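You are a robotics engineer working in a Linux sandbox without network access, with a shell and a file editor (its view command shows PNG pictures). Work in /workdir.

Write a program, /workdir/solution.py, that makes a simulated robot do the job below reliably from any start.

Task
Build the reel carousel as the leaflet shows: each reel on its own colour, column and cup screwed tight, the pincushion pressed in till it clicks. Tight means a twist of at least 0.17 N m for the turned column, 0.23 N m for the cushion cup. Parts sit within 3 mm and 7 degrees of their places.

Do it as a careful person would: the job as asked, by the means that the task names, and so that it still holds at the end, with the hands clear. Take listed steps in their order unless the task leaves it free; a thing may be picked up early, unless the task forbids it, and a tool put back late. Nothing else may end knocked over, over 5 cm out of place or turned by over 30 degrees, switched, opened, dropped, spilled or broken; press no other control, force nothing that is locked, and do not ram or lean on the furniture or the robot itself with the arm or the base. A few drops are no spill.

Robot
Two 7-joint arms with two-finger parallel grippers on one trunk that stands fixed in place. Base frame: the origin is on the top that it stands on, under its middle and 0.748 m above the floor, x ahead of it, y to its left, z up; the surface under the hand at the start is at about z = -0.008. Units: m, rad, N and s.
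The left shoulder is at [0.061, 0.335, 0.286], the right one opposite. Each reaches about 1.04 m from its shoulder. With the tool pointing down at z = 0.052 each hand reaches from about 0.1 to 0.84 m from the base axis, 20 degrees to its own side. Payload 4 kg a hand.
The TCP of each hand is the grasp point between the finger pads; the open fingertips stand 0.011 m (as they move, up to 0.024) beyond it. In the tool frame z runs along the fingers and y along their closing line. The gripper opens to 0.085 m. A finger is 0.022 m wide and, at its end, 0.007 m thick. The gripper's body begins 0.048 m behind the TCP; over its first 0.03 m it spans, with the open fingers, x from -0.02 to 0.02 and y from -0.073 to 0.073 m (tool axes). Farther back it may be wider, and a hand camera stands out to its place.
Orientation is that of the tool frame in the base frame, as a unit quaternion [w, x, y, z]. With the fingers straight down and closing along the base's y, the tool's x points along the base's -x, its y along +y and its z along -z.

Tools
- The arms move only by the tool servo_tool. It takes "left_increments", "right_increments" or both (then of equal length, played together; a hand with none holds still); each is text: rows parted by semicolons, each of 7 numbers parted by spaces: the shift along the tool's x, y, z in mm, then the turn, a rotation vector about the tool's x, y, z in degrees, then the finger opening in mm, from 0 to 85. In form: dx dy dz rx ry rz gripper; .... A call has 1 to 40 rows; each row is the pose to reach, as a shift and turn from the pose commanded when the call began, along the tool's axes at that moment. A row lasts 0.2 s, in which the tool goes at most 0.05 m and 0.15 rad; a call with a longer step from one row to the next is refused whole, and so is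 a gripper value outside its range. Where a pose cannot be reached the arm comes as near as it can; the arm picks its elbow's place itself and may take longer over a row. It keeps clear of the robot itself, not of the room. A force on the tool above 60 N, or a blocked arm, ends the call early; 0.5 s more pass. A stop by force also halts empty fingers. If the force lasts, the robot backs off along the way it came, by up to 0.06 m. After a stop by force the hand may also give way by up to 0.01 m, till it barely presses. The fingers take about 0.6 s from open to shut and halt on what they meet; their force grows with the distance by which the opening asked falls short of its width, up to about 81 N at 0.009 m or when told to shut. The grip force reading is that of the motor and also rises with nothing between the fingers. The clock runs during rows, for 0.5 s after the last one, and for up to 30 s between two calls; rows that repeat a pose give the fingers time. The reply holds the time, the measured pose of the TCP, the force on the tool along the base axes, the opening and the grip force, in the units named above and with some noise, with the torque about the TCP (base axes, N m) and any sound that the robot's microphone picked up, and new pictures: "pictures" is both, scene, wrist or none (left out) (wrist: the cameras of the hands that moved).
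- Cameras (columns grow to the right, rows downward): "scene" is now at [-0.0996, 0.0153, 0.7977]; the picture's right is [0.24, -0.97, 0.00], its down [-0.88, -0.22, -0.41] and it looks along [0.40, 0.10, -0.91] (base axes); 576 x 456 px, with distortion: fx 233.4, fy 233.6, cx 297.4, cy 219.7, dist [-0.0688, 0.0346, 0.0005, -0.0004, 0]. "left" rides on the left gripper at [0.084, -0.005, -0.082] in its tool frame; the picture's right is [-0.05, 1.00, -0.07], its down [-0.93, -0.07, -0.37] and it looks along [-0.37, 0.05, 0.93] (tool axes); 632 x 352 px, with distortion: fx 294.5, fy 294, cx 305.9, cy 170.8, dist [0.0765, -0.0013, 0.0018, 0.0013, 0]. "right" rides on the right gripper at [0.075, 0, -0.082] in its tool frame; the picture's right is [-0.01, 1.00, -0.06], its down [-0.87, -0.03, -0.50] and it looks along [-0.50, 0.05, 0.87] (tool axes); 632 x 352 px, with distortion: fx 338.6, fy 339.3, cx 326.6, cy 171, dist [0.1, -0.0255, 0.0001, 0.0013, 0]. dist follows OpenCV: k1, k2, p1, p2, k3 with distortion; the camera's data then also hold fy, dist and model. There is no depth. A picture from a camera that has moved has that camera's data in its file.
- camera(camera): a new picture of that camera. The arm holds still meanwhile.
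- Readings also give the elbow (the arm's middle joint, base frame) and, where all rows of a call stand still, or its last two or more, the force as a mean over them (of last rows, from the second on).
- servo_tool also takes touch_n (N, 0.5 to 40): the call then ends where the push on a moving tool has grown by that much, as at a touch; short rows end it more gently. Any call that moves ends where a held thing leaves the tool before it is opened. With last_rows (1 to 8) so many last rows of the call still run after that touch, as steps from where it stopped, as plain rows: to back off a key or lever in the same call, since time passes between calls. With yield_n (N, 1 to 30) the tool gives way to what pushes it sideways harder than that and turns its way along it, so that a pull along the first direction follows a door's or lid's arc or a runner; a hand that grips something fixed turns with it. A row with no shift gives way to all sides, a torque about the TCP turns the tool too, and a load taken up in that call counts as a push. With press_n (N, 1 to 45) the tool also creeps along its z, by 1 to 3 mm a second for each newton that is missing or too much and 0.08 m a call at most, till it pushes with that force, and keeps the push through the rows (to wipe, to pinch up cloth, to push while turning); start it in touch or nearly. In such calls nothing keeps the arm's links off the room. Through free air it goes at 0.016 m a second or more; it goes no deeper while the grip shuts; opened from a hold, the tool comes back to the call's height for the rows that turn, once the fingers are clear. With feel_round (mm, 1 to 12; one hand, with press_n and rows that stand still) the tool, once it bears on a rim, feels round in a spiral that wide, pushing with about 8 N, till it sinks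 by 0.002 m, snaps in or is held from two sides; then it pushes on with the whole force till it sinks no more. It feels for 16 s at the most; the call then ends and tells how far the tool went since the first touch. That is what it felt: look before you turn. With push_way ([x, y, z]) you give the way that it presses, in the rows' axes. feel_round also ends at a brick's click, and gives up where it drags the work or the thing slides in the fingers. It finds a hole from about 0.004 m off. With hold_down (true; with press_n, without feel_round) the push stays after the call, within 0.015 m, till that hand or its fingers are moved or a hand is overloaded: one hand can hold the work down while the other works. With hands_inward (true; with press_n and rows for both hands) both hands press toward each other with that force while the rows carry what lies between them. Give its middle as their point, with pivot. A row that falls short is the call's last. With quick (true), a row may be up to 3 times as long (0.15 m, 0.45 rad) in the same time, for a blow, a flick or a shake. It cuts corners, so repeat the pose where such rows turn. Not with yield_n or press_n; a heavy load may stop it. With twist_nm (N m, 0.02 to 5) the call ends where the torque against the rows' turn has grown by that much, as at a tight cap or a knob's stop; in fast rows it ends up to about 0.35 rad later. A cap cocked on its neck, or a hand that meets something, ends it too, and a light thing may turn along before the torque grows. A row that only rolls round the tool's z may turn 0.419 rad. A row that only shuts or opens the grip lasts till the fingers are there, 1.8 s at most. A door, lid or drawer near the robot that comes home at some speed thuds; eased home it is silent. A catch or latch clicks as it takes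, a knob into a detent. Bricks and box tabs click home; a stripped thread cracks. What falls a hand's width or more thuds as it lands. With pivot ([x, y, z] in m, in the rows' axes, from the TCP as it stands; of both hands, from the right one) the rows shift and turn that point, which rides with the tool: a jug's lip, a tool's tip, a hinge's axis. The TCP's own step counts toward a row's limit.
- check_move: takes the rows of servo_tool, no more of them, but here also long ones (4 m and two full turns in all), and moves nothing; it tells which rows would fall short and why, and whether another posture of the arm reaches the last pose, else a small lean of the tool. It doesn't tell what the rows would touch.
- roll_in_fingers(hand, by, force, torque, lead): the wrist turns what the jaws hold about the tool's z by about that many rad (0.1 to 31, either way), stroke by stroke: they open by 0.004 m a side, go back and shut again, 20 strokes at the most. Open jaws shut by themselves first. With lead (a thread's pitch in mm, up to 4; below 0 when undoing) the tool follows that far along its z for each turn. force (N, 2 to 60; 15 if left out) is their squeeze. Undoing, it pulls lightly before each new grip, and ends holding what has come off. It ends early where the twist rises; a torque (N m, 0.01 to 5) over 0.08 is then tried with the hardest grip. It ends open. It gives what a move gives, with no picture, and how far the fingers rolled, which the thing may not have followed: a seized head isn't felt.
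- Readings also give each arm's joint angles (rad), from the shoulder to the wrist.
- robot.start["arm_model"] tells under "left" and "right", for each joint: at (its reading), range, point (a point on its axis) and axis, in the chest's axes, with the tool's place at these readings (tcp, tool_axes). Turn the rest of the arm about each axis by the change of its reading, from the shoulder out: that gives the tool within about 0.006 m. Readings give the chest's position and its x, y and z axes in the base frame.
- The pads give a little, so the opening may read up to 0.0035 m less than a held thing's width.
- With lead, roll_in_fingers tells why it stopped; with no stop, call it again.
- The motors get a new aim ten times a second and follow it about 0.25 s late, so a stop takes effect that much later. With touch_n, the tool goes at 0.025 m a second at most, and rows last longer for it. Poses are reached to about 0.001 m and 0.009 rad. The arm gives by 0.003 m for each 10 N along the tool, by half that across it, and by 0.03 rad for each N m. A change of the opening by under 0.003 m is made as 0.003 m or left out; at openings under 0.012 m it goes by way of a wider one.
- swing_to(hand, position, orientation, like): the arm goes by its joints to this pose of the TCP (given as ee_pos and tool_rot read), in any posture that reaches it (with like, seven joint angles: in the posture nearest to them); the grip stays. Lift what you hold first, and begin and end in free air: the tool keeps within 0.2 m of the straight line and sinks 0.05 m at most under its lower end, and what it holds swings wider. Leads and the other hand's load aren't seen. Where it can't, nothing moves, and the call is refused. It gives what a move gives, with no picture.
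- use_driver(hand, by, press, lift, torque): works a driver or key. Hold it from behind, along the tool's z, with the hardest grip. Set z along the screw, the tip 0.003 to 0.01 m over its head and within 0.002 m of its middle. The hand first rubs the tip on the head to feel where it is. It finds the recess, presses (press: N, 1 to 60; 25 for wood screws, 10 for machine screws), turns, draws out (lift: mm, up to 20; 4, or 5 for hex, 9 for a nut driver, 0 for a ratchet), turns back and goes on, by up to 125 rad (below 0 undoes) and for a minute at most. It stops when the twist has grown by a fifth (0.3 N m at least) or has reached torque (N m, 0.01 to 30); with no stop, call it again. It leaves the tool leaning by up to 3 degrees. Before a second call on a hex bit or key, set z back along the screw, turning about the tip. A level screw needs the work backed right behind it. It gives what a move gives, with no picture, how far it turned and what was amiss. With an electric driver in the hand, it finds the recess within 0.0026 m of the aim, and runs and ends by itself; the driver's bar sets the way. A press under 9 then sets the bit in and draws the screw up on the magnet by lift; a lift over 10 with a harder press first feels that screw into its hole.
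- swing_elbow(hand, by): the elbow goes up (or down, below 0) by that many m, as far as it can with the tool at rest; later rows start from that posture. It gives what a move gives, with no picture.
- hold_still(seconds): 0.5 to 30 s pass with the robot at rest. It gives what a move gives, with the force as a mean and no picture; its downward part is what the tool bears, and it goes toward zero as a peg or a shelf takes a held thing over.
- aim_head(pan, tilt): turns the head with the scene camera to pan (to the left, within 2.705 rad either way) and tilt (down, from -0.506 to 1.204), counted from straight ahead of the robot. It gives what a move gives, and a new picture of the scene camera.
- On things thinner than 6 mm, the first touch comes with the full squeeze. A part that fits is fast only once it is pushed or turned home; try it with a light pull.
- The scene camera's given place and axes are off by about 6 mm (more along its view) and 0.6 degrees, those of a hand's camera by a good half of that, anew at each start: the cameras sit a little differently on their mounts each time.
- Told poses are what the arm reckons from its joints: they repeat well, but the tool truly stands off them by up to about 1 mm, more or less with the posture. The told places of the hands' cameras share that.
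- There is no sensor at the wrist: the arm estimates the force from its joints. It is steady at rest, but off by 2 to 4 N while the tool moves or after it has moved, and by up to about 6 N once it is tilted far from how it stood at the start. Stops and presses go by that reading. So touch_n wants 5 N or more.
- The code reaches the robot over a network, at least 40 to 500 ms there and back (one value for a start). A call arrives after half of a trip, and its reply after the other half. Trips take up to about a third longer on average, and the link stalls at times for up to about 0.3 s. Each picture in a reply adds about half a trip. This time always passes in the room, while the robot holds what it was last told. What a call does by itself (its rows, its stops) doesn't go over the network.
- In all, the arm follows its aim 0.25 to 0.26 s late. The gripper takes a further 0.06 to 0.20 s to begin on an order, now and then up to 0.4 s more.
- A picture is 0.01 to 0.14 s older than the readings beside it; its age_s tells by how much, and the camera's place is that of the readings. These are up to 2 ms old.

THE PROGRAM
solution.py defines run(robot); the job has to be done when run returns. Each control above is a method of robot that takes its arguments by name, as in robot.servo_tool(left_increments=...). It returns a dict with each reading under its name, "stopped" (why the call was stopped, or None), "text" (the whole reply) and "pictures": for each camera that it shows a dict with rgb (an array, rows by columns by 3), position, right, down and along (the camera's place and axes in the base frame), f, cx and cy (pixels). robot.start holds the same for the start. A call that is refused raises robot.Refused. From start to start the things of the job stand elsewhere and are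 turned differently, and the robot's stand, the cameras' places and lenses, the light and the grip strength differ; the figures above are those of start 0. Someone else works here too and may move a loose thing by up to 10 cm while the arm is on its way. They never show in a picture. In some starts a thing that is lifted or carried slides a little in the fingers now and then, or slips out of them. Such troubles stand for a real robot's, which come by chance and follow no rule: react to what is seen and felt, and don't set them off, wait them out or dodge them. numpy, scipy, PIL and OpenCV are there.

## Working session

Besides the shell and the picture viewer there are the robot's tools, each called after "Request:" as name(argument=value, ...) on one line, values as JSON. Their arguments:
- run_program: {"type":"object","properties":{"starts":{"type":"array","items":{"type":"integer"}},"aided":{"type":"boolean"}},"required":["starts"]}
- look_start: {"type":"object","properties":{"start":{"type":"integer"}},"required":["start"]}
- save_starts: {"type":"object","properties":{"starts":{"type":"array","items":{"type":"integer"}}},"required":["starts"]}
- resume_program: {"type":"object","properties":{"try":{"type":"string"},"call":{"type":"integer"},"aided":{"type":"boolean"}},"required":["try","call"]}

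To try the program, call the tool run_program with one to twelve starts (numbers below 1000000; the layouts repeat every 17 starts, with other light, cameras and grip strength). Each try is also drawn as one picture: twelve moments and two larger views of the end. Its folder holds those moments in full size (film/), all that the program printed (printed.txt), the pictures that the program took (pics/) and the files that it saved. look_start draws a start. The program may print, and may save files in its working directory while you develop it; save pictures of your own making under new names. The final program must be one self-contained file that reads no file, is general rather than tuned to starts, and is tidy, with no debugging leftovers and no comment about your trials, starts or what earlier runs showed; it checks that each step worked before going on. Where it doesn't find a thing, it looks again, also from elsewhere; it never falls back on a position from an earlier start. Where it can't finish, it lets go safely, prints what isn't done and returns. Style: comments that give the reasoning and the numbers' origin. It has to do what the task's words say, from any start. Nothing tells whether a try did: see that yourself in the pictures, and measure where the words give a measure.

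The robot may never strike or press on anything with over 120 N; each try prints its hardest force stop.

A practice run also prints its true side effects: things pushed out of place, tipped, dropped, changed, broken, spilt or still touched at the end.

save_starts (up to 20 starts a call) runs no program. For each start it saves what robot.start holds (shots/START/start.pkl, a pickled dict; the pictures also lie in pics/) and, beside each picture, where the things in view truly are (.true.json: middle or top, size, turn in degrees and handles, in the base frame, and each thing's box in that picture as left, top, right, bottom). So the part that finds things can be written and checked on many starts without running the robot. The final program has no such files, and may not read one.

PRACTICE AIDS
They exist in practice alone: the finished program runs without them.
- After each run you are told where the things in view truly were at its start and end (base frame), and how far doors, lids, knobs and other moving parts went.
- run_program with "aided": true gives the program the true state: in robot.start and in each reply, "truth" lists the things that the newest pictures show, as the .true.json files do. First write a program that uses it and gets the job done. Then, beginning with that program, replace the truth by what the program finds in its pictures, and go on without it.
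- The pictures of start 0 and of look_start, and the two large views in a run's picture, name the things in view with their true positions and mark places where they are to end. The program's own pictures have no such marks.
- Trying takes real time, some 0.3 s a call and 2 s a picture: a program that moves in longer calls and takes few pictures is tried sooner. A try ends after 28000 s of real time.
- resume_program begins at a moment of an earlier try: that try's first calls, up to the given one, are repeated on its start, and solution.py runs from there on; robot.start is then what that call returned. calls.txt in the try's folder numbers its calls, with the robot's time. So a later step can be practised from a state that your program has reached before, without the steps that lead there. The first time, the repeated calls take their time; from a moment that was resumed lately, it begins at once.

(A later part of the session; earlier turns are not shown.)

```bash
cd /workdir && cat dev/src/d_view.py dev/src/e_fit.py
```

```text
# ---------------------------------------------------------------- pictures

class Camera:
    """A pinhole with OpenCV's distortion, at a place and with axes (right, down, along)."""

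    def __init__(self, lens, at, axes):
        self.lens, self.at, self.axes = lens, at, axes
        self.height, self.width = lens["rgb"].shape[:2]

    def project(self, points):
        """Pixels (column, row); far outside the picture for what the lens cannot see."""
        lens = self.lens
        q = (points - self.at) @ self.axes
        depth = np.maximum(q[..., 2], 1e-4)
        x, y = q[..., 0] / depth, q[..., 1] / depth
        k1, k2, p1, p2, k3 = lens.get("dist", np.zeros(5))
        # Beyond the picture's corners the polynomial folds back, so it is held there.
        r2 = np.minimum(x * x + y * y, 0.3 * (self.width**2 + self.height**2) / lens["f"] ** 2)
        gain = 1 + r2 * (k1 + r2 * (k2 + r2 * k3)) + np.clip(2 * (p1 * y + p2 * x), -0.1, 0.1)
        return np.stack([lens["f"] * (x * gain + p2 * r2) + lens["cx"],
                         lens.get("fy", lens["f"]) * (y * gain + p1 * r2) + lens["cy"]], -1)


class View(Camera):
    """One picture, with a mask of the pixels that the robot itself does not cover."""

    def __init__(self, picture, correction):
        axes = np.c_[picture["right"], picture["down"], picture["along"]]
        self.told = np.array(picture["position"]), Rotation.from_matrix(axes).as_matrix()
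        super().__init__(picture, *self.told)
        self.correct(correction)
        self.image = cv2.GaussianBlur(np.float32(picture["rgb"]), (0, 0), 0.7)
        # Ratios of the channels hardly change with shade or exposure.
        logs = np.log(cv2.GaussianBlur(self.image, (0, 0), 0.7) + 8)
        self.tint = np.ascontiguousarray(logs[..., ::2] - logs[..., 1:2])
        self.light = logs.mean(-1)
        self.clear = np.ones((self.height, self.width), np.uint8)
        # Edge directions as doubled angles, of length one where the edge is well above the noise.
        dy, dx = np.gradient(self.image, axis=(0, 1))
        xx, xy, yy = (cv2.GaussianBlur((a * b).sum(-1), (0, 0), 0.8)
                      for a, b in ((dx, dx), (dx, dy), (dy, dy)))
        self.noise = max(float(np.sqrt(np.percentile(xx + yy, 30))), 1.2)
        self.grain = np.dstack([xx - yy, 2 * xy]) / (xx + yy + 6 * self.noise**2)[..., None]

    def correct(self, correction):
        """Shifts and turns the camera, in its own axes, from where it was told to be."""
        at, axes = self.told
        self.at, self.axes = at + axes @ correction[:3], axes @ turn_by(correction[3:])

    def cover(self, points, mask):
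        """Takes the convex body with these corners out of a mask."""
        pixels = np.clip(self.project(points[(points - self.at) @ self.axes[:, 2] > 0.01]), -3000, 3000)
        if len(pixels):
            cv2.fillConvexPoly(mask, cv2.convexHull(np.int32(pixels.round())), 0)

    def cover_balls(self, balls):
        spokes = level(around(10))
        for ball in balls[(balls[:, :3] - self.at) @ self.axes[:, 2] > 2 * balls[:, 3]]:
            ray = unit(ball[:3] - self.at)
            across = unit(np.cross(ray, self.axes[:, 0]))
            self.cover(ball[:3] + 1.15 * ball[3] * spokes @ [across, np.cross(ray, across), ray],
                       self.clear)

    def cover_fingers(self, at, axes, opening, margin):
        half, tip = opening / 2, fingertip(opening)
        pad = [(0.011, half - margin, tip + margin), (0.011, half + 0.008 + margin, tip + margin),
               (0.011, half + 0.013 + margin, tip - 0.005), (0.011, half - margin, tip - 0.04),
               (0.011, half + 0.014 + margin, tip - 0.04)]
        links = [(0.019, half + 0.002, tip - 0.036), (0.014, half + 0.033, tip - 0.036),
                 (0.019, 0.008, -0.06), (0.019, 0.075, -0.06)]
        for body in (pad, links):
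            for side in (-1, 1):
                corners = [(s * (x + margin), side * y, z) for x, y, z in body for s in (-1, 1)]
                self.cover(at + np.array(corners) @ axes.T, self.clear)

    def sample(self, image, pixels, method=cv2.INTER_LINEAR):
        """The image's values at these pixels, zero outside."""
        shape = pixels.shape[:-1] + image.shape[2:]
        if not pixels.size:
            return np.zeros(shape, image.dtype)
        rows = np.float32(np.clip(pixels, -9, 3000)).reshape(-1, pixels.shape[-2], 2)
        return np.concatenate([cv2.remap(image, rows[first:first + 30000], None, method)
                               for first in range(0, len(rows), 30000)]).reshape(shape)

    def shows(self, pixels):
        return self.sample(np.float32(self.clear), pixels) > 0.99

    def find_table(self, tint=None):
        """Marks the table's pixels, and takes colours as relative to the table's from here on.

        Without a tint from an earlier picture of the same camera, the table is the
        commonest greenish colour on the plane in front of the robot.
        """
        x, y = np.meshgrid(np.arange(0.05, 0.5, 0.01), np.arange(-0.7, 0.7, 0.01))
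        pixels = self.project(np.stack([x, y, 0 * x], -1))
        if tint is None:
            tints = self.sample(self.tint, pixels)[self.shows(pixels)]
            some = tints[:: len(tints) // 200 + 1]
            votes = (norm(some[:, None] - tints) < 0.05).sum(1)
            tint = some[(votes * np.where(some[:, 0] < -0.04, 1, 0.1)).argmax()]
        near = (norm(self.tint - tint) < 0.09) & (self.clear > 0)
        enough = near.sum() > 2000
        self.table_tint = np.median(self.tint[near], 0) if enough else tint
        self.tint -= self.table_tint
        self.light -= np.median(self.light[near] if enough else self.light)
        table = np.uint8((norm(self.tint) < 0.09) & (self.light > -0.7)) & self.clear
        self.table = cv2.medianBlur(table, 3)
        self.colour = np.dstack([self.tint, self.light])


# ---------------------------------------------------------------- measuring by outlines

def hidden(points, eye, cylinders):
    """Which points have one of the cylinders between them and the eye."""
    axis, radius, half = cylinders[:, 3:6], cylinders[:, 6], cylinders[:, 7]
    start, ray = points[:, None] - cylinders[:, :3], (eye - points)[:, None]
    height, climb = (start * axis).sum(-1), (ray * axis).sum(-1) + 1e-12
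    start, ray = start - height[..., None] * axis, ray - climb[..., None] * axis
    ends = np.clip([(-half - height) / climb, (half - height) / climb], 0, 1)
    first, last = ends.min(0), ends.max(0)
    nearest = np.clip(-(start * ray).sum(-1) / ((ray * ray).sum(-1) + 1e-12), first, last)
    return ((norm(start + nearest[..., None] * ray) < radius) & (first < last)).any(1)


def in_sight(view, part, points, screens):
    """Which of these points on a part's near side are not covered by anything."""
    world = part.world(points)
    return (view.shows(view.project(world)) & ~hidden(world, view.at, cylinders_of(screens))
            & ~hidden(points, part.local(view.at), part.kind.core))


def edges_seen_from(kind, eye):
    """Points and tangents of the rims, the flanks' contours and the marks that face the eye."""
    points, tangents = [], []

    def ring(centre, radius, shown):
        angles = around(int(np.clip(2.5 * radius, 14, 90)))
        angles = angles[shown(level(angles))]
        points.append(centre + radius * level(angles))
        tangents.append(level(angles + np.pi / 2))

    for x, corners, normals in kind.solids:
        offset = eye - [x, 0, 0]
        # A face is turned to the eye where its outward direction d has n_r * (d . eye) > limit.
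        limits = normals[:, 0] * corners[1:, 0] - normals[:, 1] * (offset[2] - corners[1:, 1])
        for k, (radius, z) in enumerate(corners[1:-1]):
            def shown(out):
                below, above = (normals[j, 0] * (out @ offset) > limits[j] for j in (k, k + 1))
                return below | above if normals[k] @ normals[k + 1] < 0.6 else below ^ above
            ring(np.array([x, 0, z]), radius, shown)
        for low, high, normal, limit in zip(corners, corners[1:], normals, limits):
            if abs(limit) < normal[0] * norm(offset[:2]):
                count = int(norm(high - low) / 2.5) + 1
                radii, zs = (low + (high - low) * (np.arange(count)[:, None] + 0.5) / count).T
                for side in (-1, 1):
                    out = level(bearing(offset) + side * np.arccos(limit / normal[0] / norm(offset[:2])))
                    points.append([x, 0, 0] + radii[:, None] * out + zs[:, None] * UP)
                    tangents.append(np.tile(normal[0] * UP - normal[1] * out, (count, 1)))
    for x, y, radius, z in kind.marks:
        if (eye[2] > z) == (z > 0):
            ring(np.array([x, y, z]), radius, lambda out: slice(None))
    for start, end in zip(kind.frame, np.roll(kind.frame, 1, 0)):
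        points.append(np.linspace(start, end, int(norm(end - start) / 4))[1:-1])
        tangents.append(np.tile(unit(end - start), (len(points[-1]), 1)))
    return np.vstack(points), np.vstack(tangents)


class Outline:
    """The edges of a part that one view should show, as points in the part's own frame."""

    def __init__(self, view, part, screens=()):
        points, tangents = edges_seen_from(part.kind, part.local(view.at))
        whole = (~hidden(points, part.local(view.at), part.kind.core)).sum()
        seen = in_sight(view, part, points, screens)
        self.view, self.points, self.share = view, points[seen], seen.sum() / max(whole, 1)
        self.pixels = view.project(part.world(self.points))
        along = unit(view.project(part.world(self.points + 0.1 * tangents[seen])) - self.pixels)
        self.normals = along[:, ::-1] * [1, -1]

    def match(self, pixels=None):
        """1 where the picture has an edge of the right direction all along, 0 by chance."""
        x, y = self.normals.T
        grain = self.view.sample(self.view.grain, self.pixels if pixels is None else pixels)
        return (grain * np.c_[x * x - y * y, 2 * x * y]).sum((-1, -2)) / max(len(x), 1)

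    def snap(self, reach):
        """Finds the edge across each point, within about reach pixels, and how sure it is."""
        steps = np.arange(-reach - 1, reach + 1.01, 0.25)
        values = self.view.sample(self.view.image, self.pixels[:, None]
                                  + steps[:, None] * self.normals[:, None], cv2.INTER_CUBIC)
        slope, steps = norm(values[:, 4:] - values[:, :-4]), steps[2:-2]
        peaks = (slope[:, 1:-1] >= slope[:, :-2]) & (slope[:, 1:-1] > slope[:, 2:])
        best = (peaks * slope[:, 1:-1] * np.exp(-(steps[1:-1] / reach) ** 2)).argmax(1)
        rows = np.arange(len(best))
        before, top, after = (slope[rows, best + k] for k in range(3))
        offsets = steps[best + 1] + 0.125 * (after - before) / np.maximum(2 * top - before - after, 1e-3)
        self.weights = peaks[rows, best] * top / np.hypot(top, 3 * self.view.noise)
        self.found = self.pixels + np.clip(offsets, -9, 9)[:, None] * self.normals

    def misfit(self, part):
        apart = self.view.project(part.world(self.points)) - self.found
        return (apart * self.normals).sum(1) * self.weights


def adjust(views, build, count, screens=(), reaches=(3, 2, 1.5)):
    """Least squares on the edges. build makes the part from count unknowns, each of which
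    is zero give or take one."""
    unknowns = np.zeros(count)
    for reach in reaches:
        outlines = [Outline(view, build(unknowns), screens) for view in views]
        for outline in outlines:
            outline.snap(reach)

        def misfit(values):
            part = build(values)
            return np.concatenate([outline.misfit(part) for outline in outlines])

        start, now = misfit(unknowns), np.zeros(count)
        slopes = np.column_stack([(misfit(unknowns + step) - start) / 0.01 for step in 0.01 * np.eye(count)])
        for _ in range(6):
            # Edges are good to about half a pixel; one far off belongs to something else.
            weights = 1 / (1 + ((start + slopes @ now) / (reach / 4)) ** 2) / 0.5**2
            now = -np.linalg.solve(slopes.T * weights @ slopes + np.eye(count),
                                   slopes.T * weights @ start + unknowns)
        unknowns = unknowns + now
    return build(unknowns)


def fit(view, part, freedom, screens=()):
    """The part moved onto its edges. Each row of freedom is a likely shift and turn."""
    def build(unknowns):
        change = unknowns @ freedom
        return part.moved(change[:3], turn_by(change[3:]))

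    return adjust([view], build, len(freedom), screens)


def slide(view, part, shifts, screens=(), doubts=0):
    """The part shifted to where its outline matches best, and that match less the doubt
    that goes with the shift."""
    outline = Outline(view, part, screens)
    matches = outline.match(view.project(np.float32(part.world(outline.points) + shifts[:, None]))) - doubts
    return part.moved(shifts[matches.argmax()]), matches.max()


def best_of(results):
    return max(results, key=lambda result: result[1])


def disc_of(radius, step, axes=np.eye(3)[:2]):
    """A grid of shifts in the plane of two axes."""
    count = int(radius / step)
    grid = step * (np.indices((2 * count + 1,) * 2).reshape(2, -1).T - count)
    return grid[norm(grid) <= radius] @ axes


def spread(shifts, way, lengths):
    """Each of the shifts with each of these lengths (mm) along a way."""
    return (shifts[:, None] + np.outer(lengths, way) * MM).reshape(-1, 3)


def calibrate(sightings):
    """The base and each camera's correction, from each one's (view, base as fitted there) pairs.

    The hands' poses are known, so views from different sides and distances tell apart a
    camera's place on its hand, the base's place and the kit's size.
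    """
    outlines = [[Outline(view, base) for view, base in pairs] for pairs in sightings]
    for outline in sum(outlines, []):
        outline.snap(1.5)
    first = sightings[0][0][1]
    # A camera's data are off by about 4 mm (more along its view) and 0.4 degrees, and in each
    # view the arm stands up to 1 mm off where it reckons to be.
    likely = np.array([0.003, 0.003, 0.006] + [0.006] * 3 + [0.0005] * 3 * len(outlines[0]))

    def build(unknowns):
        base = Part(BASE, first.foot + 0.03 * unknowns[:3], turn_z(first.yaw + 0.1 * unknowns[3]),
                    first.size * (1 + 0.08 * unknowns[4]))
        return base, unknowns[5:].reshape(len(outlines), -1) * likely

    def misfit(unknowns):
        base, errors = build(unknowns)
        rows = [unknowns]
        for own, error in zip(outlines, errors):
            for outline, shift in zip(own, error[6:].reshape(-1, 3)):
                outline.view.correct(error[:6])
                # An edge point counts as good to a pixel, and for less the farther off it is.
                rows.append(np.arcsinh(2 * outline.misfit(base.moved(shift))) / 2)
        return np.concatenate(rows)

    base, errors = build(least_squares(misfit, np.zeros(5 + len(likely) * len(outlines))).x)
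    return base, errors[:, :6]
```

```bash
cd /workdir && cat dev/src/f_find.py dev/src/g_room.py
```

```text
# ---------------------------------------------------------------- finding

# Ranges of log(red / green), log(blue / green) and log(lightness), all less the table's.
MATERIALS = {"wood": [(0.2, 0.56), (-1.2, -0.13), (-0.95, 0.8)],
             "brown": [(0.16, 0.7), (-0.42, 0.08), (-2.5, -0.5)],
             "red": [(0.52, 2.5), (-0.05, 0.7), (-1.5, 0.3)],
             "steel": [(0.055, 0.26), (-0.1, 0.3), (-0.75, 0.9)]}
# Threads in the same terms; a painted disc is about twice as far from grey.
GREY = np.array([0.14, 0.02])
THREADS = {"red": (0.62, -0.05, -0.75), "blue": (0.03, 0.34, -0.7), "green": (-0.13, -0.24, -0.75),
           "white": (0.14, 0.01, -0.05), "purple": (0.32, 0.29, -0.7), "black": (0.13, 0.01, -0.9)}
# Rows of likely shift and turn for a part that stands on a known level.
ON_LEVEL = np.diag([0.004, 0.004, 0, 0, 0, 0.1])[[0, 1, 5]]


def likeness(view, material):
    """For each pixel, 0 to 1: how much it looks like the material. Thread has any colour."""
    if material == "thread":
        return np.float32(1 - view.table)
    low, high = np.array(MATERIALS[material]).T
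    inside = np.minimum(view.colour - low, high - view.colour) / [0.06, 0.08, 0.25]
    return np.float32(np.clip(inside.min(-1) + 0.5, 0, 1))


def stances(kind, size, fallen):
    """For each way that the part can stand or lie, that stance in all turns that matter."""
    if kind is HOLDER:
        return [[resting(kind, size, 0, yaw / 2) for yaw in around(45)]]
    return [[resting(kind, size, tilt, yaw) for yaw in around(36 if tilt and len(kind.blobs) > 1 else 1)]
            for tilt in kind.tilts[:None if fallen else 1]]


def blob_spots(part):
    """The material, points that should show it and points round them that should not."""
    material, blobs = part.kind.material, part.kind.blobs
    if len(blobs) == 1 and not part.plumb:
        half = part.kind.height / 2
        blobs = np.array([(0, half, (half + part.kind.radius) / 2)])
        material = "thread" if part.kind is REEL else material
    centres = part.world(np.c_[blobs[:, 0], 0 * blobs[:, 0], blobs[:, 1]])[:, None]
    radii = blobs[:, 2, None, None] * part.size
    spokes = level(around(12 if len(blobs) == 1 else 6) + bearing(part.axes[:, 1]))
    inside = (centres + np.maximum(0.6 * radii, radii - 5 * MM) * spokes).reshape(-1, 3)
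    outside = (centres + (radii + 6 * MM) * spokes).reshape(-1, 3)
    beyond = (norm((outside - centres)[..., :2]) > radii[:, 0] + 5 * MM).all(0)
    return material, inside, outside[beyond]


def bareness(view, part):
    """For each of the part's blobs, the share of it where the picture shows the table."""
    spots = view.project(blob_spots(part)[1])
    return view.sample(view.table, spots).reshape(len(part.kind.blobs), -1).mean(1)


def candidates(view, models, places, unclaimed):
    """The places and turns at which the picture's colours suit the part best."""
    shade = likeness(view, blob_spots(models[0])[0]) * unclaimed
    # Round a part there is little but table, and above all no more of its own material.
    clutter = 0.55 * shade + np.float32(0.25) * (unclaimed > view.table)

    def shown(spots, shifts, image=shade):
        return view.sample(image, view.project(np.float32(spots + shifts[:, None]))).mean(1)

    if len(models) > 1:
        middle = blob_spots(models[0])[1].mean(0) * UP
        places = places[shown(middle + 2 * MM * level(around(3)), places) > 0.5]
    scores = np.zeros((len(models), len(places)))
    for score, model in zip(scores, models):
        _, inside, outside = blob_spots(model)
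        score[:] = shown(inside, places)
        likely = score > 0.55
        score[likely] -= shown(outside, places[likely], clutter)
    found = []
    while len(found) < 8 and scores.max(initial=0) > 0.55:
        turn, place = np.unravel_index(scores.argmax(), scores.shape)
        found.append((models[turn].moved(places[place]), scores[turn, place]))
        scores[:, norm(places - places[place]) < max(models[0].kind.radius, 15) * MM] = 0
    return found


def settle(view, part, radius, turns=(0,), screens=()):
    """The part moved, on its level, onto the best outline within radius and among turns."""
    step = max(norm(part.middle - view.at) / view.lens["f"], radius / 12)
    shifts = disc_of(max(radius, 2 * step), step)
    best = best_of(slide(view, part.turned(turn), shifts, screens) for turn in turns)[0]
    if part.kind is SHELF:
        best = turn_to_pegs(view, fit(view, best, ON_LEVEL, screens), screens)
    return fit(view, best, ON_LEVEL, screens)


def turn_to_pegs(view, shelf, screens):
    """The shelf turned so that its dark pegs lie on the darkest spots of their circle."""
    turns = around(120)
    points = shelf.world(PEGS[0] * level(turns) + 13 * UP)
    pixels = view.project(points)
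    shown = view.shows(pixels) & ~hidden(points, view.at, cylinders_of(screens))
    light = view.sample(view.light, pixels)
    darkness = shown * (np.average(light, weights=shown + 1e-6) - light)
    darkness = ndimage.gaussian_filter1d(darkness, 2, mode="wrap").reshape(2, -1).sum(0)
    return max((shelf.turned(turns[darkness.argmax()] + more) for more in np.arange(-0.2, 0.21, 0.02)),
               key=lambda turned: Outline(view, turned, screens).match())


def unknown_turns(part):
    """The turns that a part's colours leave open."""
    if part.kind is BASE:
        return around(12) / 6
    if part.kind is HOLDER:
        return [-0.03, 0, 0.03]
    if part.plumb:
        return [0]
    if part.kind in (COLUMN, DOWEL):
        return [half + turn for half in (0, np.pi) for turn in (-0.14, -0.07, 0, 0.07, 0.14)]
    return around(24)


def detect(view, kind, size, places, screens=(), fallen=False):
    """(part, outline match, colour score) for whatever looks like this kind at these places."""
    found, unclaimed = [], view.clear.copy()
    for other in screens:
        view.cover(other.balls()[:, :3], unclaimed)
    for models in stances(kind, size, fallen):
        for guess, score in candidates(view, models, places, unclaimed):
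            doubt = 0.004 + size * (0.1 * kind.height + 0.2 * kind.blobs[:, 0].max())
            part = settle(view, guess, doubt, unknown_turns(guess), screens)
            outline = Outline(view, part, screens)
            # The holder also matches a slot or two off, but then one end is over bare table.
            if outline.share > 0.75 and not (kind is HOLDER and bareness(view, part).max() > 0.4):
                found.append((part, outline.match(), score))
    return found


def thread_colours(view, reel, screens=()):
    """Samples of the thread on the side of a reel that faces the camera."""
    out = np.tile(level(around(24)), (5, 1))
    points = 15.3 * out + np.repeat([9, 15, 21, 27, 33], 24)[:, None] * UP
    points = points[(unit(reel.local(view.at) - points) * out).sum(1) > 0.25]
    return view.sample(view.colour, view.project(reel.world(points[in_sight(view, reel, points, screens)])))


def disc_colours(view, base, screens=()):
    """The six discs' colours, brought to the threads' paler scale; nan for one that is hidden.

    They are taken near the rims, which stand out from under the reels.
    """
    colours = np.full((len(HOLES), 3), np.nan)
    for colour, hole in zip(colours, HOLES):
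        points = hole + 18 * level(around(24)) + 22 * UP
        points = points[in_sight(view, base, points, screens)]
        if len(points) > 4:
            colour[:] = np.median(view.sample(view.colour, view.project(base.world(points))), 0)
    return np.c_[GREY + (colours[:, :2] - GREY) * 0.43, colours[:, 2] - 0.35]


def unlikeness(colours, names):
    """A table of how far each colour is from each of these threads'."""
    apart = (np.array(colours)[:, None] - [THREADS[name] for name in names]) / [0.1, 0.1, 0.3]
    return (apart**2).sum(-1)


def name_colours(colours, names):
    """For each colour a different one of these threads' names."""
    return [names[k] for k in linear_sum_assignment(unlikeness(colours, names))[1]]


def new_edges(view, known):
    """The picture's edge directions as complex numbers, without those of the known parts."""
    fresh = view.clear.copy()
    for part in known:
        outline = Outline(view, part, [other for other in known if other is not part])
        along = 3 * outline.normals[:, ::-1] * [1, -1]
        strokes = np.stack([outline.pixels - along, outline.pixels + along], 1)
        cv2.polylines(fresh, np.int32(strokes.round()), False, 0, 2)
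    return (view.grain[..., 0] + 1j * view.grain[..., 1]) * fresh


def guess_poses(view, kind, size, anchors, known):
    """The part in every attitude near each anchor, wherever new edges suit it best."""
    # A dowel or a reel is the same either way up. The steps move a part's ends by 3 mm.
    last = {DOWEL: 90, REEL: 90, SHELF: 60}.get(kind, 180)
    models = [resting(kind, size, tilt, yaw) for tilt in np.radians(np.arange(0, last + 1, 15))
              for yaw in around(int(kind.height * np.sin(tilt)) + 1)]
    border, guesses = 70, []
    edges = np.pad(new_edges(view, known), border)
    for anchor in anchors:
        pixel = (anchor - view.at) @ view.axes[:, 2] / view.lens["f"]
        steps = np.int32(disc_of(min(0.042 / pixel, border), 2, np.eye(2)))
        for model in models:
            part = model.moved(anchor - model.middle)
            outline = Outline(view, part)
            if outline.share > 0.6:
                some = slice(0, None, len(outline.points) // 48 + 1)
                spots = np.int32(outline.pixels[some].round()) + border
                found = edges.take((steps @ [1, edges.shape[1]])[:, None] + spots @ [1, edges.shape[1]])
                matches = (found @ np.complex64(outline.normals[some] @ [1, -1j]) ** 2).real / len(spots)
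                guesses.append((part.moved(view.axes[:, :2] @ steps[matches.argmax()] * pixel), matches.max()))
    return [part for part, _ in sorted(guesses, key=lambda guess: -guess[1])[:200]]


def triangulate(views, guesses, known):
    """The pose that suits two views best, from guesses made in the first, and its match."""
    edges = [new_edges(view, known) for view in views]

    def agreement(part):
        matches = []
        for view, fresh in zip(views, edges):
            outline = Outline(view, part, known)
            found = fresh[tuple(np.int32(outline.pixels.round()).T[::-1])]
            match = (found @ (outline.normals @ [1, -1j]) ** 2).real / max(len(found), 1)
            matches.append(match * min(outline.share / 0.5, 1))
        return min(matches)

    def at_its_depth(part):
        ray = unit(part.middle - views[0].at)
        across = unit(np.cross(ray, views[1].at - views[0].at))
        shifts = spread(np.outer([-1.5, 0, 1.5], across) * MM, ray, np.arange(-42, 43, 1.5))
        return slide(views[1], part, shifts)[0]

    def fitted(part):
        def build(unknowns):
            return part.moved(0.006 * unknowns[:3], turn_by(part.axes[:, :2] @ unknowns[3:] * 0.2))

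        return adjust(views, build, 5, known, (4, 3, 2, 1.5))

    parts = [fitted(part) for part in sorted(map(at_its_depth, guesses), key=agreement)[-12:]]
    return best_of([(part, agreement(part)) for part in parts] + [(None, 0)])


def come_to_rest(part, known, floor):
    """The part with its least sure measures, tilt and height, set right by what it rests on."""
    for tilt in part.kind.tilts[abs(part.kind.tilts - part.tilt) < 0.12]:
        across = level(bearing(part.axis) + np.pi / 2)
        part = part.moved(np.zeros(3), turn_by(across * (tilt - part.tilt)))
    tops = [row[2] + row[7] for row in cylinders_of(known) if norm((part.middle - row[:3])[:2]) < row[6]]
    sink = min(part.bottom - np.r_[floor, tops], key=abs)
    return part.moved(-sink * UP) if abs(sink) < 4 * MM else part


def dowels_in(holder):
    return [Part(DOWEL, holder.point(x, 0, 6), np.eye(3), holder.size) for x in SLOTS]


# ---------------------------------------------------------------- the room

class Room:
    """Walls, and whatever stands on the table without being a known part of the kit.

    A sight line that ends on bare table is empty, so each picture carves free space out of
    a stack of level grids.
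    """

    CELL = 0.005
    LOW = np.array([-0.25, -1.3])
    SHAPE = (250, 540)
    # Floors of the layers; the last value is above the leaflets, the tallest things here.
    LEVELS = np.array([0, 0.02, 0.04, 0.065, 0.09, 0.12, 0.16, 0.2, 0.25, 0.3])
    CARVED = 7

    def __init__(self):
        self.cells = np.float32(self.LOW + self.CELL * np.moveaxis(np.indices(self.SHAPE), 0, -1))
        self.free = np.zeros((len(self.LEVELS) - 1,) + self.SHAPE, bool)
        self.unexplained = np.ones(self.SHAPE, np.uint8)
        self.floor = -0.005
        self.walls, self.top, self.distances = [], None, None

    def carve(self, view, reach, erode):
        table = cv2.erode(view.table, np.ones((erode, erode), np.uint8))
        box = self.index(view.at[:2] + np.array([[-reach, -reach], [reach, reach]]))
        window = slice(*box[0]), slice(*box[1])
        cells = self.cells[window]
        for free, height in zip(self.free, self.LEVELS[:self.CARVED]):
            points = np.dstack([cells, np.full(cells.shape[:2], self.floor + height, np.float32)])
            free[window] |= view.sample(table, view.project(points)) > 0

    def index(self, points):
        index = np.int32((points[..., :2] - self.LOW) / self.CELL + 0.5)
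        return tuple(np.moveaxis(np.clip(index, 0, np.subtract(self.SHAPE, 1)), -1, 0))

    def find_walls(self):
        """The table's front edge gives its axes; walls stand along its other edges."""
        seen = ndimage.binary_opening(self.free[0], np.ones((7, 7)))
        labels = ndimage.label(seen)[0]
        large = np.bincount(labels.ravel()) * self.CELL**2 > 0.008
        points = self.cells[seen & large[labels]]
        hull = cv2.approxPolyDP(cv2.convexHull(points), 0.008, True)[:, 0]
        edges = np.roll(hull, -1, 0) - hull
        middles = hull + edges / 2
        at_front = (middles[:, 0] < 0.25) & (middles[:, 0] > self.LOW[0] + 0.02)
        edge = edges[(np.abs(edges[:, 1]) * at_front).argmax()]
        along = unit(edge) * np.sign(edge[1])
        back = np.array([along[1], -along[0]])
        self.walls = [(way, (points @ way).max()) for way in (along, -along, back)]
        self.top = self.cells @ back > (points @ back).min()
        for way, limit in self.walls:
            self.top &= self.cells @ way < limit

    def explain(self, middle, radius):
        """Notes that a known thing, and its shadow, hides the table here."""
        row, column = self.index(middle)
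        cv2.circle(self.unexplained, (int(column), int(row)), int((radius + 0.016) / self.CELL), 0, -1)

    def rebuild(self):
        """Works out the distance to foreign things in each layer."""
        taken = ndimage.binary_opening(self.top & ~self.free[0] & self.unexplained, np.ones((4, 4)))
        # What hides the table right up to the back is a leaflet; it rises by 1.4 in 1.
        bare = ndimage.binary_opening(self.top & ~taken, np.ones((4, 4)))
        hidden = np.cumsum(bare[::-1], 0)[::-1] == 0
        ramp = 1.5 * self.CELL * np.cumsum(hidden & self.top, 0)
        # Its upper corners, like the windmill's sails, stand out beyond the footprint.
        ramp = np.maximum(ramp, ndimage.maximum_filter1d(ramp, 15, 1) - 0.06)
        things = taken & ~hidden
        apart = cv2.distanceTransform(np.uint8(~things), cv2.DIST_L2, 3) * self.CELL
        self.distances = []
        for layer, (free, height) in enumerate(zip(self.free, self.LEVELS)):
            full = ramp > height
            if layer < self.CARVED:
                full |= apart <= min(height, 0.04)
            self.distances.append(cv2.distanceTransform(np.uint8(free | ~full), cv2.DIST_L2, 5))
        self.distances = np.stack(self.distances, -1) * self.CELL

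    def wall_gap(self, balls):
        return min((limit - balls[:, :2] @ way - balls[:, 3]).min() for way, limit in self.walls)

    def thing_gap(self, balls):
        above = np.maximum(balls[:, 2:3] - self.floor - self.LEVELS[1:], 0)
        return (np.hypot(self.distances[self.index(balls)], above).min(1) - balls[:, 3]).min()
```

```bash
cd /workdir && cat dev/src/h_arm.py
```

```text
# ---------------------------------------------------------------- moving

class Link:
    """The robot and its newest readings."""

    def __init__(self, robot):
        self.robot, self.readings, self.clicks = robot, robot.start, 0

    def call(self, control, **arguments):
        try:
            reply = getattr(self.robot, control)(**arguments)
        except self.robot.Refused as refusal:
            raise Trouble(f"{control} was refused: {refusal}") from None
        self.clicks += any(sound in str(reply.get("heard")) for sound in ("snap", "click"))
        if "left_ee_pos" in reply:
            self.readings = reply
        return reply


class Arm:
    """One arm: its readings, its camera's calibration and what it holds."""

    # A little under a row's limits, as rows count from the commanded pose, not the measured one.
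    ROW_SHIFT, ROW_TURN = 0.044, 0.135

    def __init__(self, link, hand):
        self.link, self.hand = link, hand
        self.opening = min(self.width, WIDE_OPEN)
        self.correction = np.zeros(6)
        picture = link.robot.start["pictures"][hand]
        self.lens_at = (picture["position"] - self.at) @ self.axes
        self.lens_axes = self.axes.T @ np.c_[picture["right"], picture["down"], picture["along"]]
        self.load = None

    def reading(self, name):
        return np.array(self.link.readings[f"{self.hand}_{name}"])

    @property
    def at(self):
        return self.reading("ee_pos")

    @property
    def axes(self):
        return Rotation.from_quat(np.roll(self.reading("tool_rot"), -1)).as_matrix()

    @property
    def width(self):
        return float(self.reading("width"))

    @property
    def pose(self):
        x, y, z = self.axes.T
        return Pose(self.at, np.arctan2(y[0], -y[1]), np.arctan2(-x[2], -z[2]))

    def balls(self):
        elbow, wrist = self.reading("elbow"), self.pose.wrist
        return np.vstack([stand_balls(self.hand), rod(SHOULDER[self.hand], elbow, 0.06, 10),
                          rod(elbow, wrist, 0.055, 8),
                          placed(hand_balls(min(self.width, WIDE_OPEN)), self.at, self.axes)])

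    def rows(self, rows, **options):
        """Plays rows of shift and rotation vector in the tool's axes, at the present opening."""
        text = ";".join(" ".join(f"{value:.3f}" for value in
                                 (*np.divide(row[:3], MM), *np.degrees(row[3:]), self.opening / MM))
                        for row in rows)
        reply = self.link.call("servo_tool", **{f"{self.hand}_increments": text}, **options)
        for line in reply["text"].splitlines():
            if "out of reach" in line:
                raise Trouble(line)
        return reply

    def play(self, poses, rest=0, **options):
        """Goes through poses that lie a row apart; returns why it was stopped, or None."""
        poses = list(poses) + [poses[-1]] * rest
        for first in range(0, len(poses), 40):
            at, axes = self.at, self.axes
            rows = [np.r_[(pose.at - at) @ axes, Rotation.from_matrix(axes.T @ pose.axes).as_rotvec()]
                    for pose in poses[first:first + 40]]
            stopped = self.rows(rows, **options)["stopped"]
            if stopped:
                return stopped
        return None

    def straight(self, goal, step=ROW_SHIFT, **options):
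        start = self.pose
        turn, tip = wrap(goal.heading - start.heading), goal.lean - start.lean
        count = int(max(norm(goal.at - start.at) / step, np.hypot(turn, tip) / self.ROW_TURN)) + 1
        return self.play([Pose(start.at + (goal.at - start.at) * f, start.heading + turn * f,
                               start.lean + tip * f) for f in np.arange(1, count + 1) / count],
                         **options)

    def roll(self, angle, lead=0.0, step=0.4, rest=0, **options):
        """Turns about the tool's z, clockwise as seen from the wrist, sinking by lead a turn."""
        turns = np.r_[np.linspace(0, angle, int(abs(angle) / step) + 2)[1:], [angle] * rest]
        return self.rows([(0, 0, lead * turn / (2 * np.pi), 0, 0, turn) for turn in turns],
                         **options)["stopped"]

    def grip(self, opening, rise=0.0):
        self.opening = float(np.clip(opening, 0, WIDE_OPEN))
        self.rows([(*rise * UP @ self.axes, 0, 0, 0)])

    def sweep(self, start, goal):
        """Poses a row apart, with the wrist on an arc round the shoulder.

        The heading is counted from the arm's own bearing, so the wrist never has to roll
        through the end of its range.
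        """
        shoulder = SHOULDER[self.hand]

        def polar(pose):
            reach = pose.wrist - shoulder
            return np.array([norm(reach[:2]), bearing(reach), pose.at[2],
                             wrap(pose.heading - bearing(reach)), pose.lean])

        def plain(radius, swing, height, roll, lean):
            at = shoulder + radius * level(swing) - WRIST_TO_TCP * np.sin(lean) * level(swing + roll)
            return Pose(np.r_[at[:2], height], swing + roll, lean)

        count = 1
        while True:
            poses = [plain(*values) for values in np.linspace(polar(start), polar(goal), count + 1)]
            excess = max(max(norm(b.at - a.at) / self.ROW_SHIFT,
                             np.hypot(b.heading - a.heading, b.lean - a.lean) / self.ROW_TURN)
                         for a, b in zip(poses, poses[1:]))
            if excess <= 1:
                return poses[1:] if excess > 0.02 else []
            count = max(count + 1, int(count * excess))


class Mover:
    """Plans and makes the arms' moves through free air."""

    ROOMY = 0.022

    def __init__(self, link, room, parts):
        self.link, self.room, self.parts = link, room, parts
        self.arms = {hand: Arm(link, hand) for hand in SIDE}

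    def other(self, arm):
        return next(other for other in self.arms.values() if other is not arm)

    def rest_pose(self, arm):
        """High over the leaflets, and swung outward as far as the wall allows."""
        for swing in np.radians(np.arange(75, -40, -10)) * SIDE[arm.hand]:
            at = SHOULDER[arm.hand] * [1, 1, 0] + 0.3 * level(swing) + 0.36 * UP
            pose = Pose(at, swing, 0.0)
            if self.room.wall_gap(placed(hand_balls(WIDE_OPEN), at, pose.axes)) > 0.04:
                break
        return pose

    def gauge(self, arm, opening, load=None, skip=(), alone=False):
        """A function that gives the least gap round the arm at a pose, -1 where it can't be had.

        The other arm is taken to be at rest, or where it is if this one moves alone.
        """
        other = self.other(arm)
        if alone:
            body = other.balls()
        else:
            rest = self.rest_pose(other)
            elbow = posture(other.hand, rest)[0]
            body = np.vstack([stand_balls(other.hand), rod(SHOULDER[other.hand], elbow, 0.06, 10),
                              rod(elbow, rest.wrist, 0.055, 8), rod(rest.wrist, rest.at, 0.08, 6)])
        body = np.vstack([body, MAST])
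        stand = stand_balls(arm.hand)
        own = hand_balls(opening)
        own = np.vstack([own, load.balls()]) if load else own
        cylinders = cylinders_of(part for part in self.parts if part not in skip)
        # The fingertips and the load may come right down to the table; the rest may not.
        bulky = own[:, 3] > 0.01

        def least_gap(pose):
            elbow, slack = posture(arm.hand, pose)
            if slack < 0.1:
                return -1.0
            hand = placed(own, pose.at, pose.axes)
            upper = rod(SHOULDER[arm.hand], elbow, 0.05, 9)
            whole = np.vstack([hand, upper[3:], rod(elbow, pose.wrist, 0.06, 6)])
            # What no picture has shown to be empty is only likely to be in the way.
            foreign = self.room.thing_gap(whole) + 0.004
            return min(self.room.wall_gap(whole), max(foreign, 0.2 * foreign),
                       cylinder_gap(hand, cylinders), gap(whole, body),
                       gap(hand, np.vstack([stand, upper])),
                       (hand[bulky, 2] - hand[bulky, 3]).min() - self.room.floor)

        return least_gap

    @staticmethod
    def drawn_in(arm, pose):
        shoulder = SHOULDER[arm.hand]
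        at = shoulder + 0.32 * level(bearing(pose.wrist - shoulder))
        return Pose(np.r_[at[:2], pose.at[2]], pose.heading, 0.0)

    def route(self, arm, goal, gauge):
        """Up, across and down, as low as leaves room; if need be with the hand drawn in."""
        start = arm.pose
        ends = gauge(start), gauge(goal)
        best, best_gap = None, -np.inf
        for drawn_in in (False, True):
            for height in np.arange(max(start.at[2], goal.at[2]), 0.45, 0.035):
                stops = [start] + [pose.shifted((height - pose.at[2]) * UP) for pose in (start, goal)]
                if drawn_in:
                    stops[1:] = [start.shifted(min(height - start.at[2], 0.09) * UP),
                                 *(self.drawn_in(arm, pose) for pose in stops[1:]),
                                 goal.shifted(min(height - goal.at[2], 0.09) * UP)]
                poses = [pose for a, b in zip(stops, stops[1:] + [goal]) for pose in arm.sweep(a, b)]
                spare = 1.0
                for pose in poses:
                    # Near its ends a route cannot be roomier than the ends are themselves.
                    need = min([self.ROOMY] + [end - 0.004 + 0.15 * norm(pose.at[:2] - stop.at[:2])
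                                               for end, stop in zip(ends, (start, goal))
                                               if norm(pose.at[:2] - stop.at[:2]) < 0.12])
                    spare = min(spare, gauge(pose) - need)
                    if spare < best_gap:
                        break
                if spare >= 0:
                    return poses or [goal]
                if spare > best_gap:
                    best, best_gap = poses, spare
        if best_gap < 0.004 - self.ROOMY:
            raise NoWay(f"the {arm.hand} hand finds no free way")
        return best

    def travel(self, arm, goal, rest=0, alone=False):
        if not alone:
            self.park(self.other(arm))
        gauge = self.gauge(arm, max(arm.opening, min(arm.width, WIDE_OPEN)), arm.load, alone=alone)
        poses = self.route(arm, goal, gauge) + [goal] * rest
        # The plans count on the elbow being up, but the arm lets it drift out as the wrist
        # rolls. Next to a wall it is therefore checked every few rows.
        leg = 8 if self.room.wall_gap(stand_balls(arm.hand)) < 0.3 else 40
        for first in range(0, len(poses), leg):
            stopped = arm.play(poses[first:first + leg])
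            if stopped:
                raise Trouble(f"the {arm.hand} hand was stopped on its way: {stopped}")
            off = posture(arm.hand, arm.pose)[0] - arm.reading("elbow")
            if norm(off) > (0.05 if self.room.wall_gap(arm.balls()) < 0.06 else 0.16):
                self.link.call("swing_elbow", hand=arm.hand, by=max(float(off[2]), 0.01))

    def unwind(self):
        """Brings the arms to rest from the start, where a wrist may be near its roll's end."""
        for arm in sorted(self.arms.values(), key=lambda arm: -arm.at[1] * SIDE[arm.hand]):
            roll, pose = arm.reading("joint angles")[6], arm.pose
            excess = SIDE[arm.hand] * (roll - np.clip(roll, -1.5, 1.5))
            if excess * wrap(pose.heading - bearing(pose.at - SHOULDER[arm.hand])) > 0:
                arm.straight(pose._replace(heading=pose.heading + excess))
            self.park(arm)

    def park(self, arm):
        rest = self.rest_pose(arm)
        if norm(arm.at - rest.at) > 0.06:
            self.travel(arm, rest, alone=True)
```

```bash
cd /workdir && cat dev/src/i_eyes.py
```

```text
# ---------------------------------------------------------------- keeping track

# In the order in which they are told apart: what is found is left out of the next search.
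KIT = {HOLDER: 1, SHELF: 1, REEL: 6, COLUMN: 1, CUSHION: 1, CUP: 1, DOWEL: 6, THIMBLE: 2}
ANY_HEIGHT = np.diag([0.01, 0.01, 0.01, 0, 0, 0.1])[[0, 1, 2, 5]]


class Eyes:
    """Takes the pictures and keeps the list of parts true to them."""

    def __init__(self, link, room, mover, parts):
        self.link, self.room, self.mover, self.parts = link, room, mover, parts
        self.tints, self.stations, self.fallen = {}, [], set()
        self.base, self.discs, self.arm = None, None, None
        for middle in (np.zeros(3), *SHOULDER.values()):
            room.explain(middle, 0.06)

    def view(self, camera, reply):
        arm = self.mover.arms.get(camera)
        view = View(reply["pictures"][camera], arm.correction if arm else np.zeros(6))
        view.cover_balls(MAST)
        for other in self.mover.arms.values():
            view.cover_balls(stand_balls(camera) if other is arm else other.balls())
        if arm:
            view.cover_fingers(arm.at, arm.axes, min(arm.width, WIDE_OPEN), 1.5 * MM)
            self.stations.append(view.at)
            self.arm = arm
        view.find_table(self.tints.get(camera))
        self.tints.setdefault(camera, view.table_tint)
        return view

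    def picture(self, arm):
        return self.view(arm.hand, self.link.call("camera", camera=arm.hand))

    def overview(self, reply):
        view = self.view("scene", reply)
        self.room.carve(view, 2.0, 2)
        self.room.find_walls()
        self.room.rebuild()
        return view

    def turn_head(self, pan):
        return self.overview(self.link.call("aim_head", pan=pan, tilt=1.1))

    def look_at(self, target, distance, arm=None, wish=None):
        """A view of the target: steep, cheap to reach and from a new side, or as wished.

        A wish is the hand's roll and lean, and how far off the picture's middle the target is.
        """
        options = []
        for arm in [arm] if arm else self.mover.arms.values():
            own, now = bearing(target - SHOULDER[arm.hand]), arm.pose
            rolled = wrap(now.heading - bearing(now.wrist - SHOULDER[arm.hand]))
            for roll, lean in product(np.arange(-2.5, 2.6, 0.5), np.arange(-1.05, 0.8, 0.35)):
                axes = Pose(target, own + roll, lean).axes
                for side, farther in product((0, -0.4, 0.4), (1, 1.25, 1.6)):
                    ray = axes @ arm.lens_axes @ unit(np.array([side, -0.1, 1]))
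                    eye = target - farther * distance * ray
                    pose = Pose(eye - axes @ arm.lens_at, own + roll, lean)
                    if wish:
                        cost = np.abs(np.subtract((roll, lean, side), wish)) @ [1, 4, 1]
                    else:
                        cost = (4 * (1 + ray[2]) + abs(side) + 0.5 * abs(lean) + 0.15 * abs(roll - rolled)
                                + 2 * norm(pose.at - now.at) + 3 * bool(arm.load)
                                + (norm(eye - self.stations[-4:]) < 0.4 * distance).sum())
                    if ray[2] < -0.5 and pose.at[2] > self.room.floor + 0.12:
                        options.append((cost + 3 * farther, arm, pose, eye))
        gauges = {arm: self.mover.gauge(arm, WIDE_OPEN, arm.load) for arm in self.mover.arms.values()}
        body = np.vstack([MAST, *map(stand_balls, SIDE)])
        barred = []
        for _, arm, pose, eye in sorted(options, key=lambda option: option[0]):
            if len(barred) > 5 or any(norm(eye - other) < 0.08 for other in barred):
                continue
            if gauges[arm](pose) > 0.02 and gap(rod(eye, target, 0.01, 14)[:-1], body) > 0:
                if not arm.load:
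                    arm.opening = WIDE_OPEN
                try:
                    self.mover.travel(arm, pose, rest=1)
                    return self.picture(arm)
                except NoWay:
                    barred.append(eye)
        raise Trouble("no camera can get a look at the place")

    def places(self, view, reach=0.56):
        """A fine grid over the stretch of table that the view shows well."""
        places = disc_of(min(reach, 0.9), 3 * MM) + [*view.at[:2], self.room.floor]
        rays = view.at - places
        places = places[(norm(rays) < np.minimum(reach, 1.8 * rays[:, 2]))
                        & self.room.top[self.room.index(places)]]
        return places[view.shows(view.project(places[:, None] + 0.01 * UP))[:, 0]]

    def spot_base(self):
        """The base as the head's camera sees it; the kit's size varies by some 8 %."""
        ahead = self.link.robot.start["head pan, tilt"][0]
        for pan in (ahead, ahead - 0.6, ahead + 0.6):
            view = self.turn_head(pan)
            places = self.places(view, 1.3)
            found = [result for size in np.arange(0.91, 1.11, 0.03) * MM
                     for result in detect(view, BASE, size, places)]
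            base, match, _ = best_of(found + [(None, 0, 0)])
            if match > 0.5:
                return base
        raise Trouble("the base is not to be seen")

    def go_round(self, arm, base):
        """Five very different views of the base, each with the base fitted to it alone."""
        sightings = []
        for distance, roll, lean, side in [(0.27, 2, 0, 0.4), (0.26, 1, -0.7, -0.4), (0.36, 0, 0.35, 0.4),
                                           (0.26, -1, -0.7, 0.4), (0.27, -2, 0, -0.4)]:
            view = self.look_at(base.middle, distance, arm, (roll, lean, side))
            guesses = [base.moved((base.middle - view.at) * k) for k in np.arange(-0.09, 0.1, 0.015)]
            guess = best_of(slide(view, guess, disc_of(0.03, 0.002)) for guess in guesses)[0]
            sightings.append((view, fit(view, fit(view, guess, ANY_HEIGHT), ANY_HEIGHT)))
        return sightings

    def get_ready(self):
        """Finds the base, calibrates both hands' cameras and takes stock of the parts."""
        self.parts[:] = [self.spot_base()]
        self.update_room()
        sightings = [self.go_round(arm, self.parts[0]) for arm in self.mover.arms.values()]
        base, corrections = calibrate(sightings)
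        views = [view for view, _ in sum(sightings, [])]
        if min(Outline(view, base).match() for view in views) < 0.6:
            raise Trouble("the views of the base don't agree")
        for arm, correction in zip(self.mover.arms.values(), corrections):
            arm.correction = correction
        self.base, self.parts[:], self.room.floor = base, [base], base.foot[2]
        colours = np.nanmedian([disc_colours(view, base) for view in views], 0)
        self.discs = name_colours(colours, list(THREADS))
        for view in reversed(views):
            self.notice(view)

    def update_room(self):
        for row in cylinders_of(self.parts):
            self.room.explain(row[:3], max(row[6], row[7] * norm(row[3:5])))
        self.room.rebuild()

    def others(self, part):
        loads = [arm.load.carried(arm.at, arm.axes) for arm in self.mover.arms.values() if arm.load]
        return [other for other in self.parts if other is not part] + loads

    def missing(self, kind):
        return KIT[kind] - sum(part.kind is kind for part in self.others(None))

    def loose(self, *kinds):
        return [part for part in self.parts if part.kind in kinds and not part.seated]

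    def notice(self, view):
        """Forgets the parts that have gone from their places, and adds those that are new."""
        for part in self.loose(*KIT):
            screens = self.others(part)
            if norm(part.middle - view.at) > 0.5 or Outline(view, part, screens).share < 0.7:
                continue
            match = slide(view, part, disc_of(0.004, 0.001), screens)[1]
            if match < 0.2 and bareness(view, part).mean() > 0.6:
                self.parts.remove(part)
            elif part.kind is REEL and match > 0.5:
                part.thread.extend(thread_colours(view, part, screens))
        wanted = [kind for kind in KIT if self.missing(kind) > 0]
        places = self.places(view) if wanted else None
        for kind in wanted:
            if kind is not DOWEL or DOWEL in self.fallen:
                self.admit(view, detect(view, kind, self.base.size, places, self.others(None),
                                        kind in self.fallen))
        self.room.carve(view, 0.5, 3)
        self.update_room()

    def admit(self, view, found):
        for part, match, score in sorted(found, key=lambda result: -result[1] * result[2]):
            # A thimble mirrors the table, so its outline is the faintest.
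            sure = match * score > (0.33 if part.kind in (THIMBLE, COLUMN, HOLDER) else 0.42)
            apart = cylinder_gap(np.r_[part.middle, 0][None], cylinders_of(self.parts)) > 3 * MM
            if sure and apart and self.missing(part.kind) > 0:
                self.add(view, part)

    def add(self, view, part):
        if part.kind is REEL:
            part.thread = list(thread_colours(view, part, self.parts))
        part.doubtful = part.tilt > 0.01 and not (part.kind in (DOWEL, REEL) and abs(part.axis[2]) < 0.01)
        self.parts.append(part)
        if part.kind is HOLDER:
            # The dowels that are not elsewhere are in the slots that show them best.
            self.parts[:] = [other for other in self.parts if other not in self.loose(DOWEL)]
            dowels = sorted(dowels_in(part), key=lambda dowel: -Outline(view, dowel, [part]).match())
            self.parts += dowels[:self.missing(DOWEL)]

    def search(self, found, focus, looks=14):
        """Looks over the table, from the focus outward, till found() says that it is enough."""
        cells = self.room.cells[::6, ::6][(self.room.top & (self.room.distances[..., 5] > 0))[::6, ::6]]
        cells = np.c_[cells, np.full(len(cells), self.room.floor)]
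        cells = cells[np.minimum(*(norm(cells - shoulder) for shoulder in SHOULDER.values())) < 0.8]
        nearness = np.exp(-(norm(cells[:, None] - cells) / 0.1) ** 2)
        hope = 1 / (1 + (norm((cells - focus)[:, :2]) / 0.3) ** 3)
        for _ in range(looks):
            if found():
                break
            best = (nearness @ hope).argmax()
            hope *= 1 - 0.7 * nearness[best]
            try:
                view = self.look_at(cells[best], 0.36)
            except Trouble:
                continue
            self.notice(view)
            # A part counts as seen only with all of it in the picture.
            whole = view.shows(view.project(cells[:, None] + 0.04 * level(around(6)) + 0.02 * UP))
            hope[whole.all(1) & (norm(cells - view.at) < 0.52)] *= 0.06
        return found()

    def confirm(self, view, part):
        """Measures a loose part anew in a close view; forgets it if it isn't there."""
        screens = self.others(part)
        near = settle(view, part, 0.003, [0], screens)
        far = settle(view, part, 0.01, unknown_turns(part), screens)
        # A chance match has to be much better than that at the known place to count.
        seen, match = best_of((pose, Outline(view, pose, screens).match() - doubt)
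                              for pose, doubt in ((near, 0), (far, 0.1)))
        if match > 0.35:
            part.become(seen)
        else:
            self.parts.remove(part)
        self.notice(view)
        if part not in self.parts:
            raise Trouble(f"the {part.kind.name} is not where it was")

    def rummage(self, kind, focus, seats):
        """Looks for a fallen part, also on and against the others, where it may lie anyhow.

        Its height is not known there, so two views have to agree on it.
        """
        wanted, sightings = self.missing(kind), []
        for _ in range(3):
            view = self.look_at(focus, 0.28)
            self.sight_base(view)
            self.notice(view)
            if self.missing(kind) < wanted:
                return
            anchors = []
            for point in np.vstack([part.balls()[:, :3] for part in self.parts]):
                point[2] = max(point[2], self.room.floor + 0.015) + kind.radius * MM / 2
                if (norm((point - focus)[:2]) < 0.16 and view.shows(view.project(point[None]))[0]
                        and all(norm((point - other) * [1, 1, 1.5]) > 0.055 for other in anchors)):
                    anchors.append(point)
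            guesses = guess_poses(view, kind, self.base.size, anchors, self.parts)
            slots = [dowel for holder in self.loose(HOLDER) for dowel in dowels_in(holder) if kind is DOWEL]
            guesses += [slide(view, seat, spread(disc_of(0.002, MM), UP, range(16)), self.parts)[0]
                        for seat in seats + slots]
            sightings.append((view, guesses))
            part, match = best_of([(None, 0)] + [triangulate([first, second], guesses, self.parts)
                                                 for (first, guesses), (second, _) in permutations(sightings, 2)
                                                 if view in (first, second)])
            if match > 0.4:
                self.add(view, come_to_rest(part, self.parts, self.room.floor))
                return

    def shift_base(self, seen):
        """What sits on the base goes along with it."""
        for part in self.parts:
            if part.seated:
                part.become(part.held(self.base.foot, self.base.axes).carried(seen.foot, seen.axes))
        self.base.become(seen)

    def sight_base(self, view):
        """Measures the base anew, if enough of it shows."""
        screens = self.others(self.base)
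        if Outline(view, self.base, screens).share > 0.15:
            seen = settle(view, self.base, 0.008, np.arange(-0.12, 0.13, 0.04), screens)
            if Outline(view, seen, screens).match() < 0.55:
                self.find_base()
                raise Trouble("the base was not where it had been")
            self.shift_base(seen)

    def find_base(self):
        """Finds the base after it may have been moved or turned far."""
        for _ in range(3):
            view = self.look_at(self.base.middle, 0.34, self.arm)
            seen = best_of(slide(view, self.base.turned(turn), disc_of(0.11, 0.0025))
                           for turn in unknown_turns(self.base))[0]
            seen = settle(view, seen, 0.004, [-0.04, 0, 0.04])
            outline = Outline(view, seen)
            if outline.share > 0.7 and outline.match() > 0.4:
                self.shift_base(seen)
                self.update_room()
                # Its outline is the same after each sixth of a turn; the colours tell which.
                apart = unlikeness(disc_colours(view, seen, self.others(self.base)), self.discs)
                sixth = np.argmin([np.nansum(np.sqrt(np.roll(apart, -k, 0).diagonal())) for k in range(6)])
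                return self.shift_base(seen.turned(around(6)[sixth]))
        raise Trouble("the base is not to be seen")

    def sight_seated(self, view, part, seat):
        """The part as it shows on or over its seat; None if it isn't there."""
        screens = self.others(part)
        if part.kind is SHELF:
            seat = turn_to_pegs(view, seat, screens)
        shifts = spread(disc_of(0.002, MM), UP, range(-2, 30))
        seen, match = slide(view, seat, shifts, screens, 0.12 * (shifts[:, 2] > 2.5 * MM))
        return fit(view, seen, ANY_HEIGHT * [[0.02], [0.02], [0.05], [1]], screens) if match > 0.35 else None

    def sight_load(self, view, arm):
        """Measures how the held part sits in the fingers.

        The jaws centre it, so it can only have slid along the pads, and most likely downward.
        """
        part, ahead = arm.load.carried(arm.at, arm.axes), level(arm.pose.heading)
        if Outline(view, part, self.parts).share > 0.3:
            shifts = disc_of(0.012, 0.0007, [ahead, UP])
            doubts = (np.minimum(50 * norm(shifts), 0.12) + 20 * abs(shifts @ ahead)
                      + np.maximum(40 * shifts[:, 2], -4 * shifts[:, 2]))
            part = slide(view, part, shifts, self.parts, doubts)[0]
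        freedom = np.array([[*ahead * 0.1 * MM, 0, 0, 0], [0, 0, 0, *part.axis * 0.05]])
        part = fit(view, part, freedom, self.parts)
        arm.load.become(part.held(arm.at, arm.axes))
        if part.kind is REEL:
            arm.load.thread.extend(thread_colours(view, part, self.parts))
```

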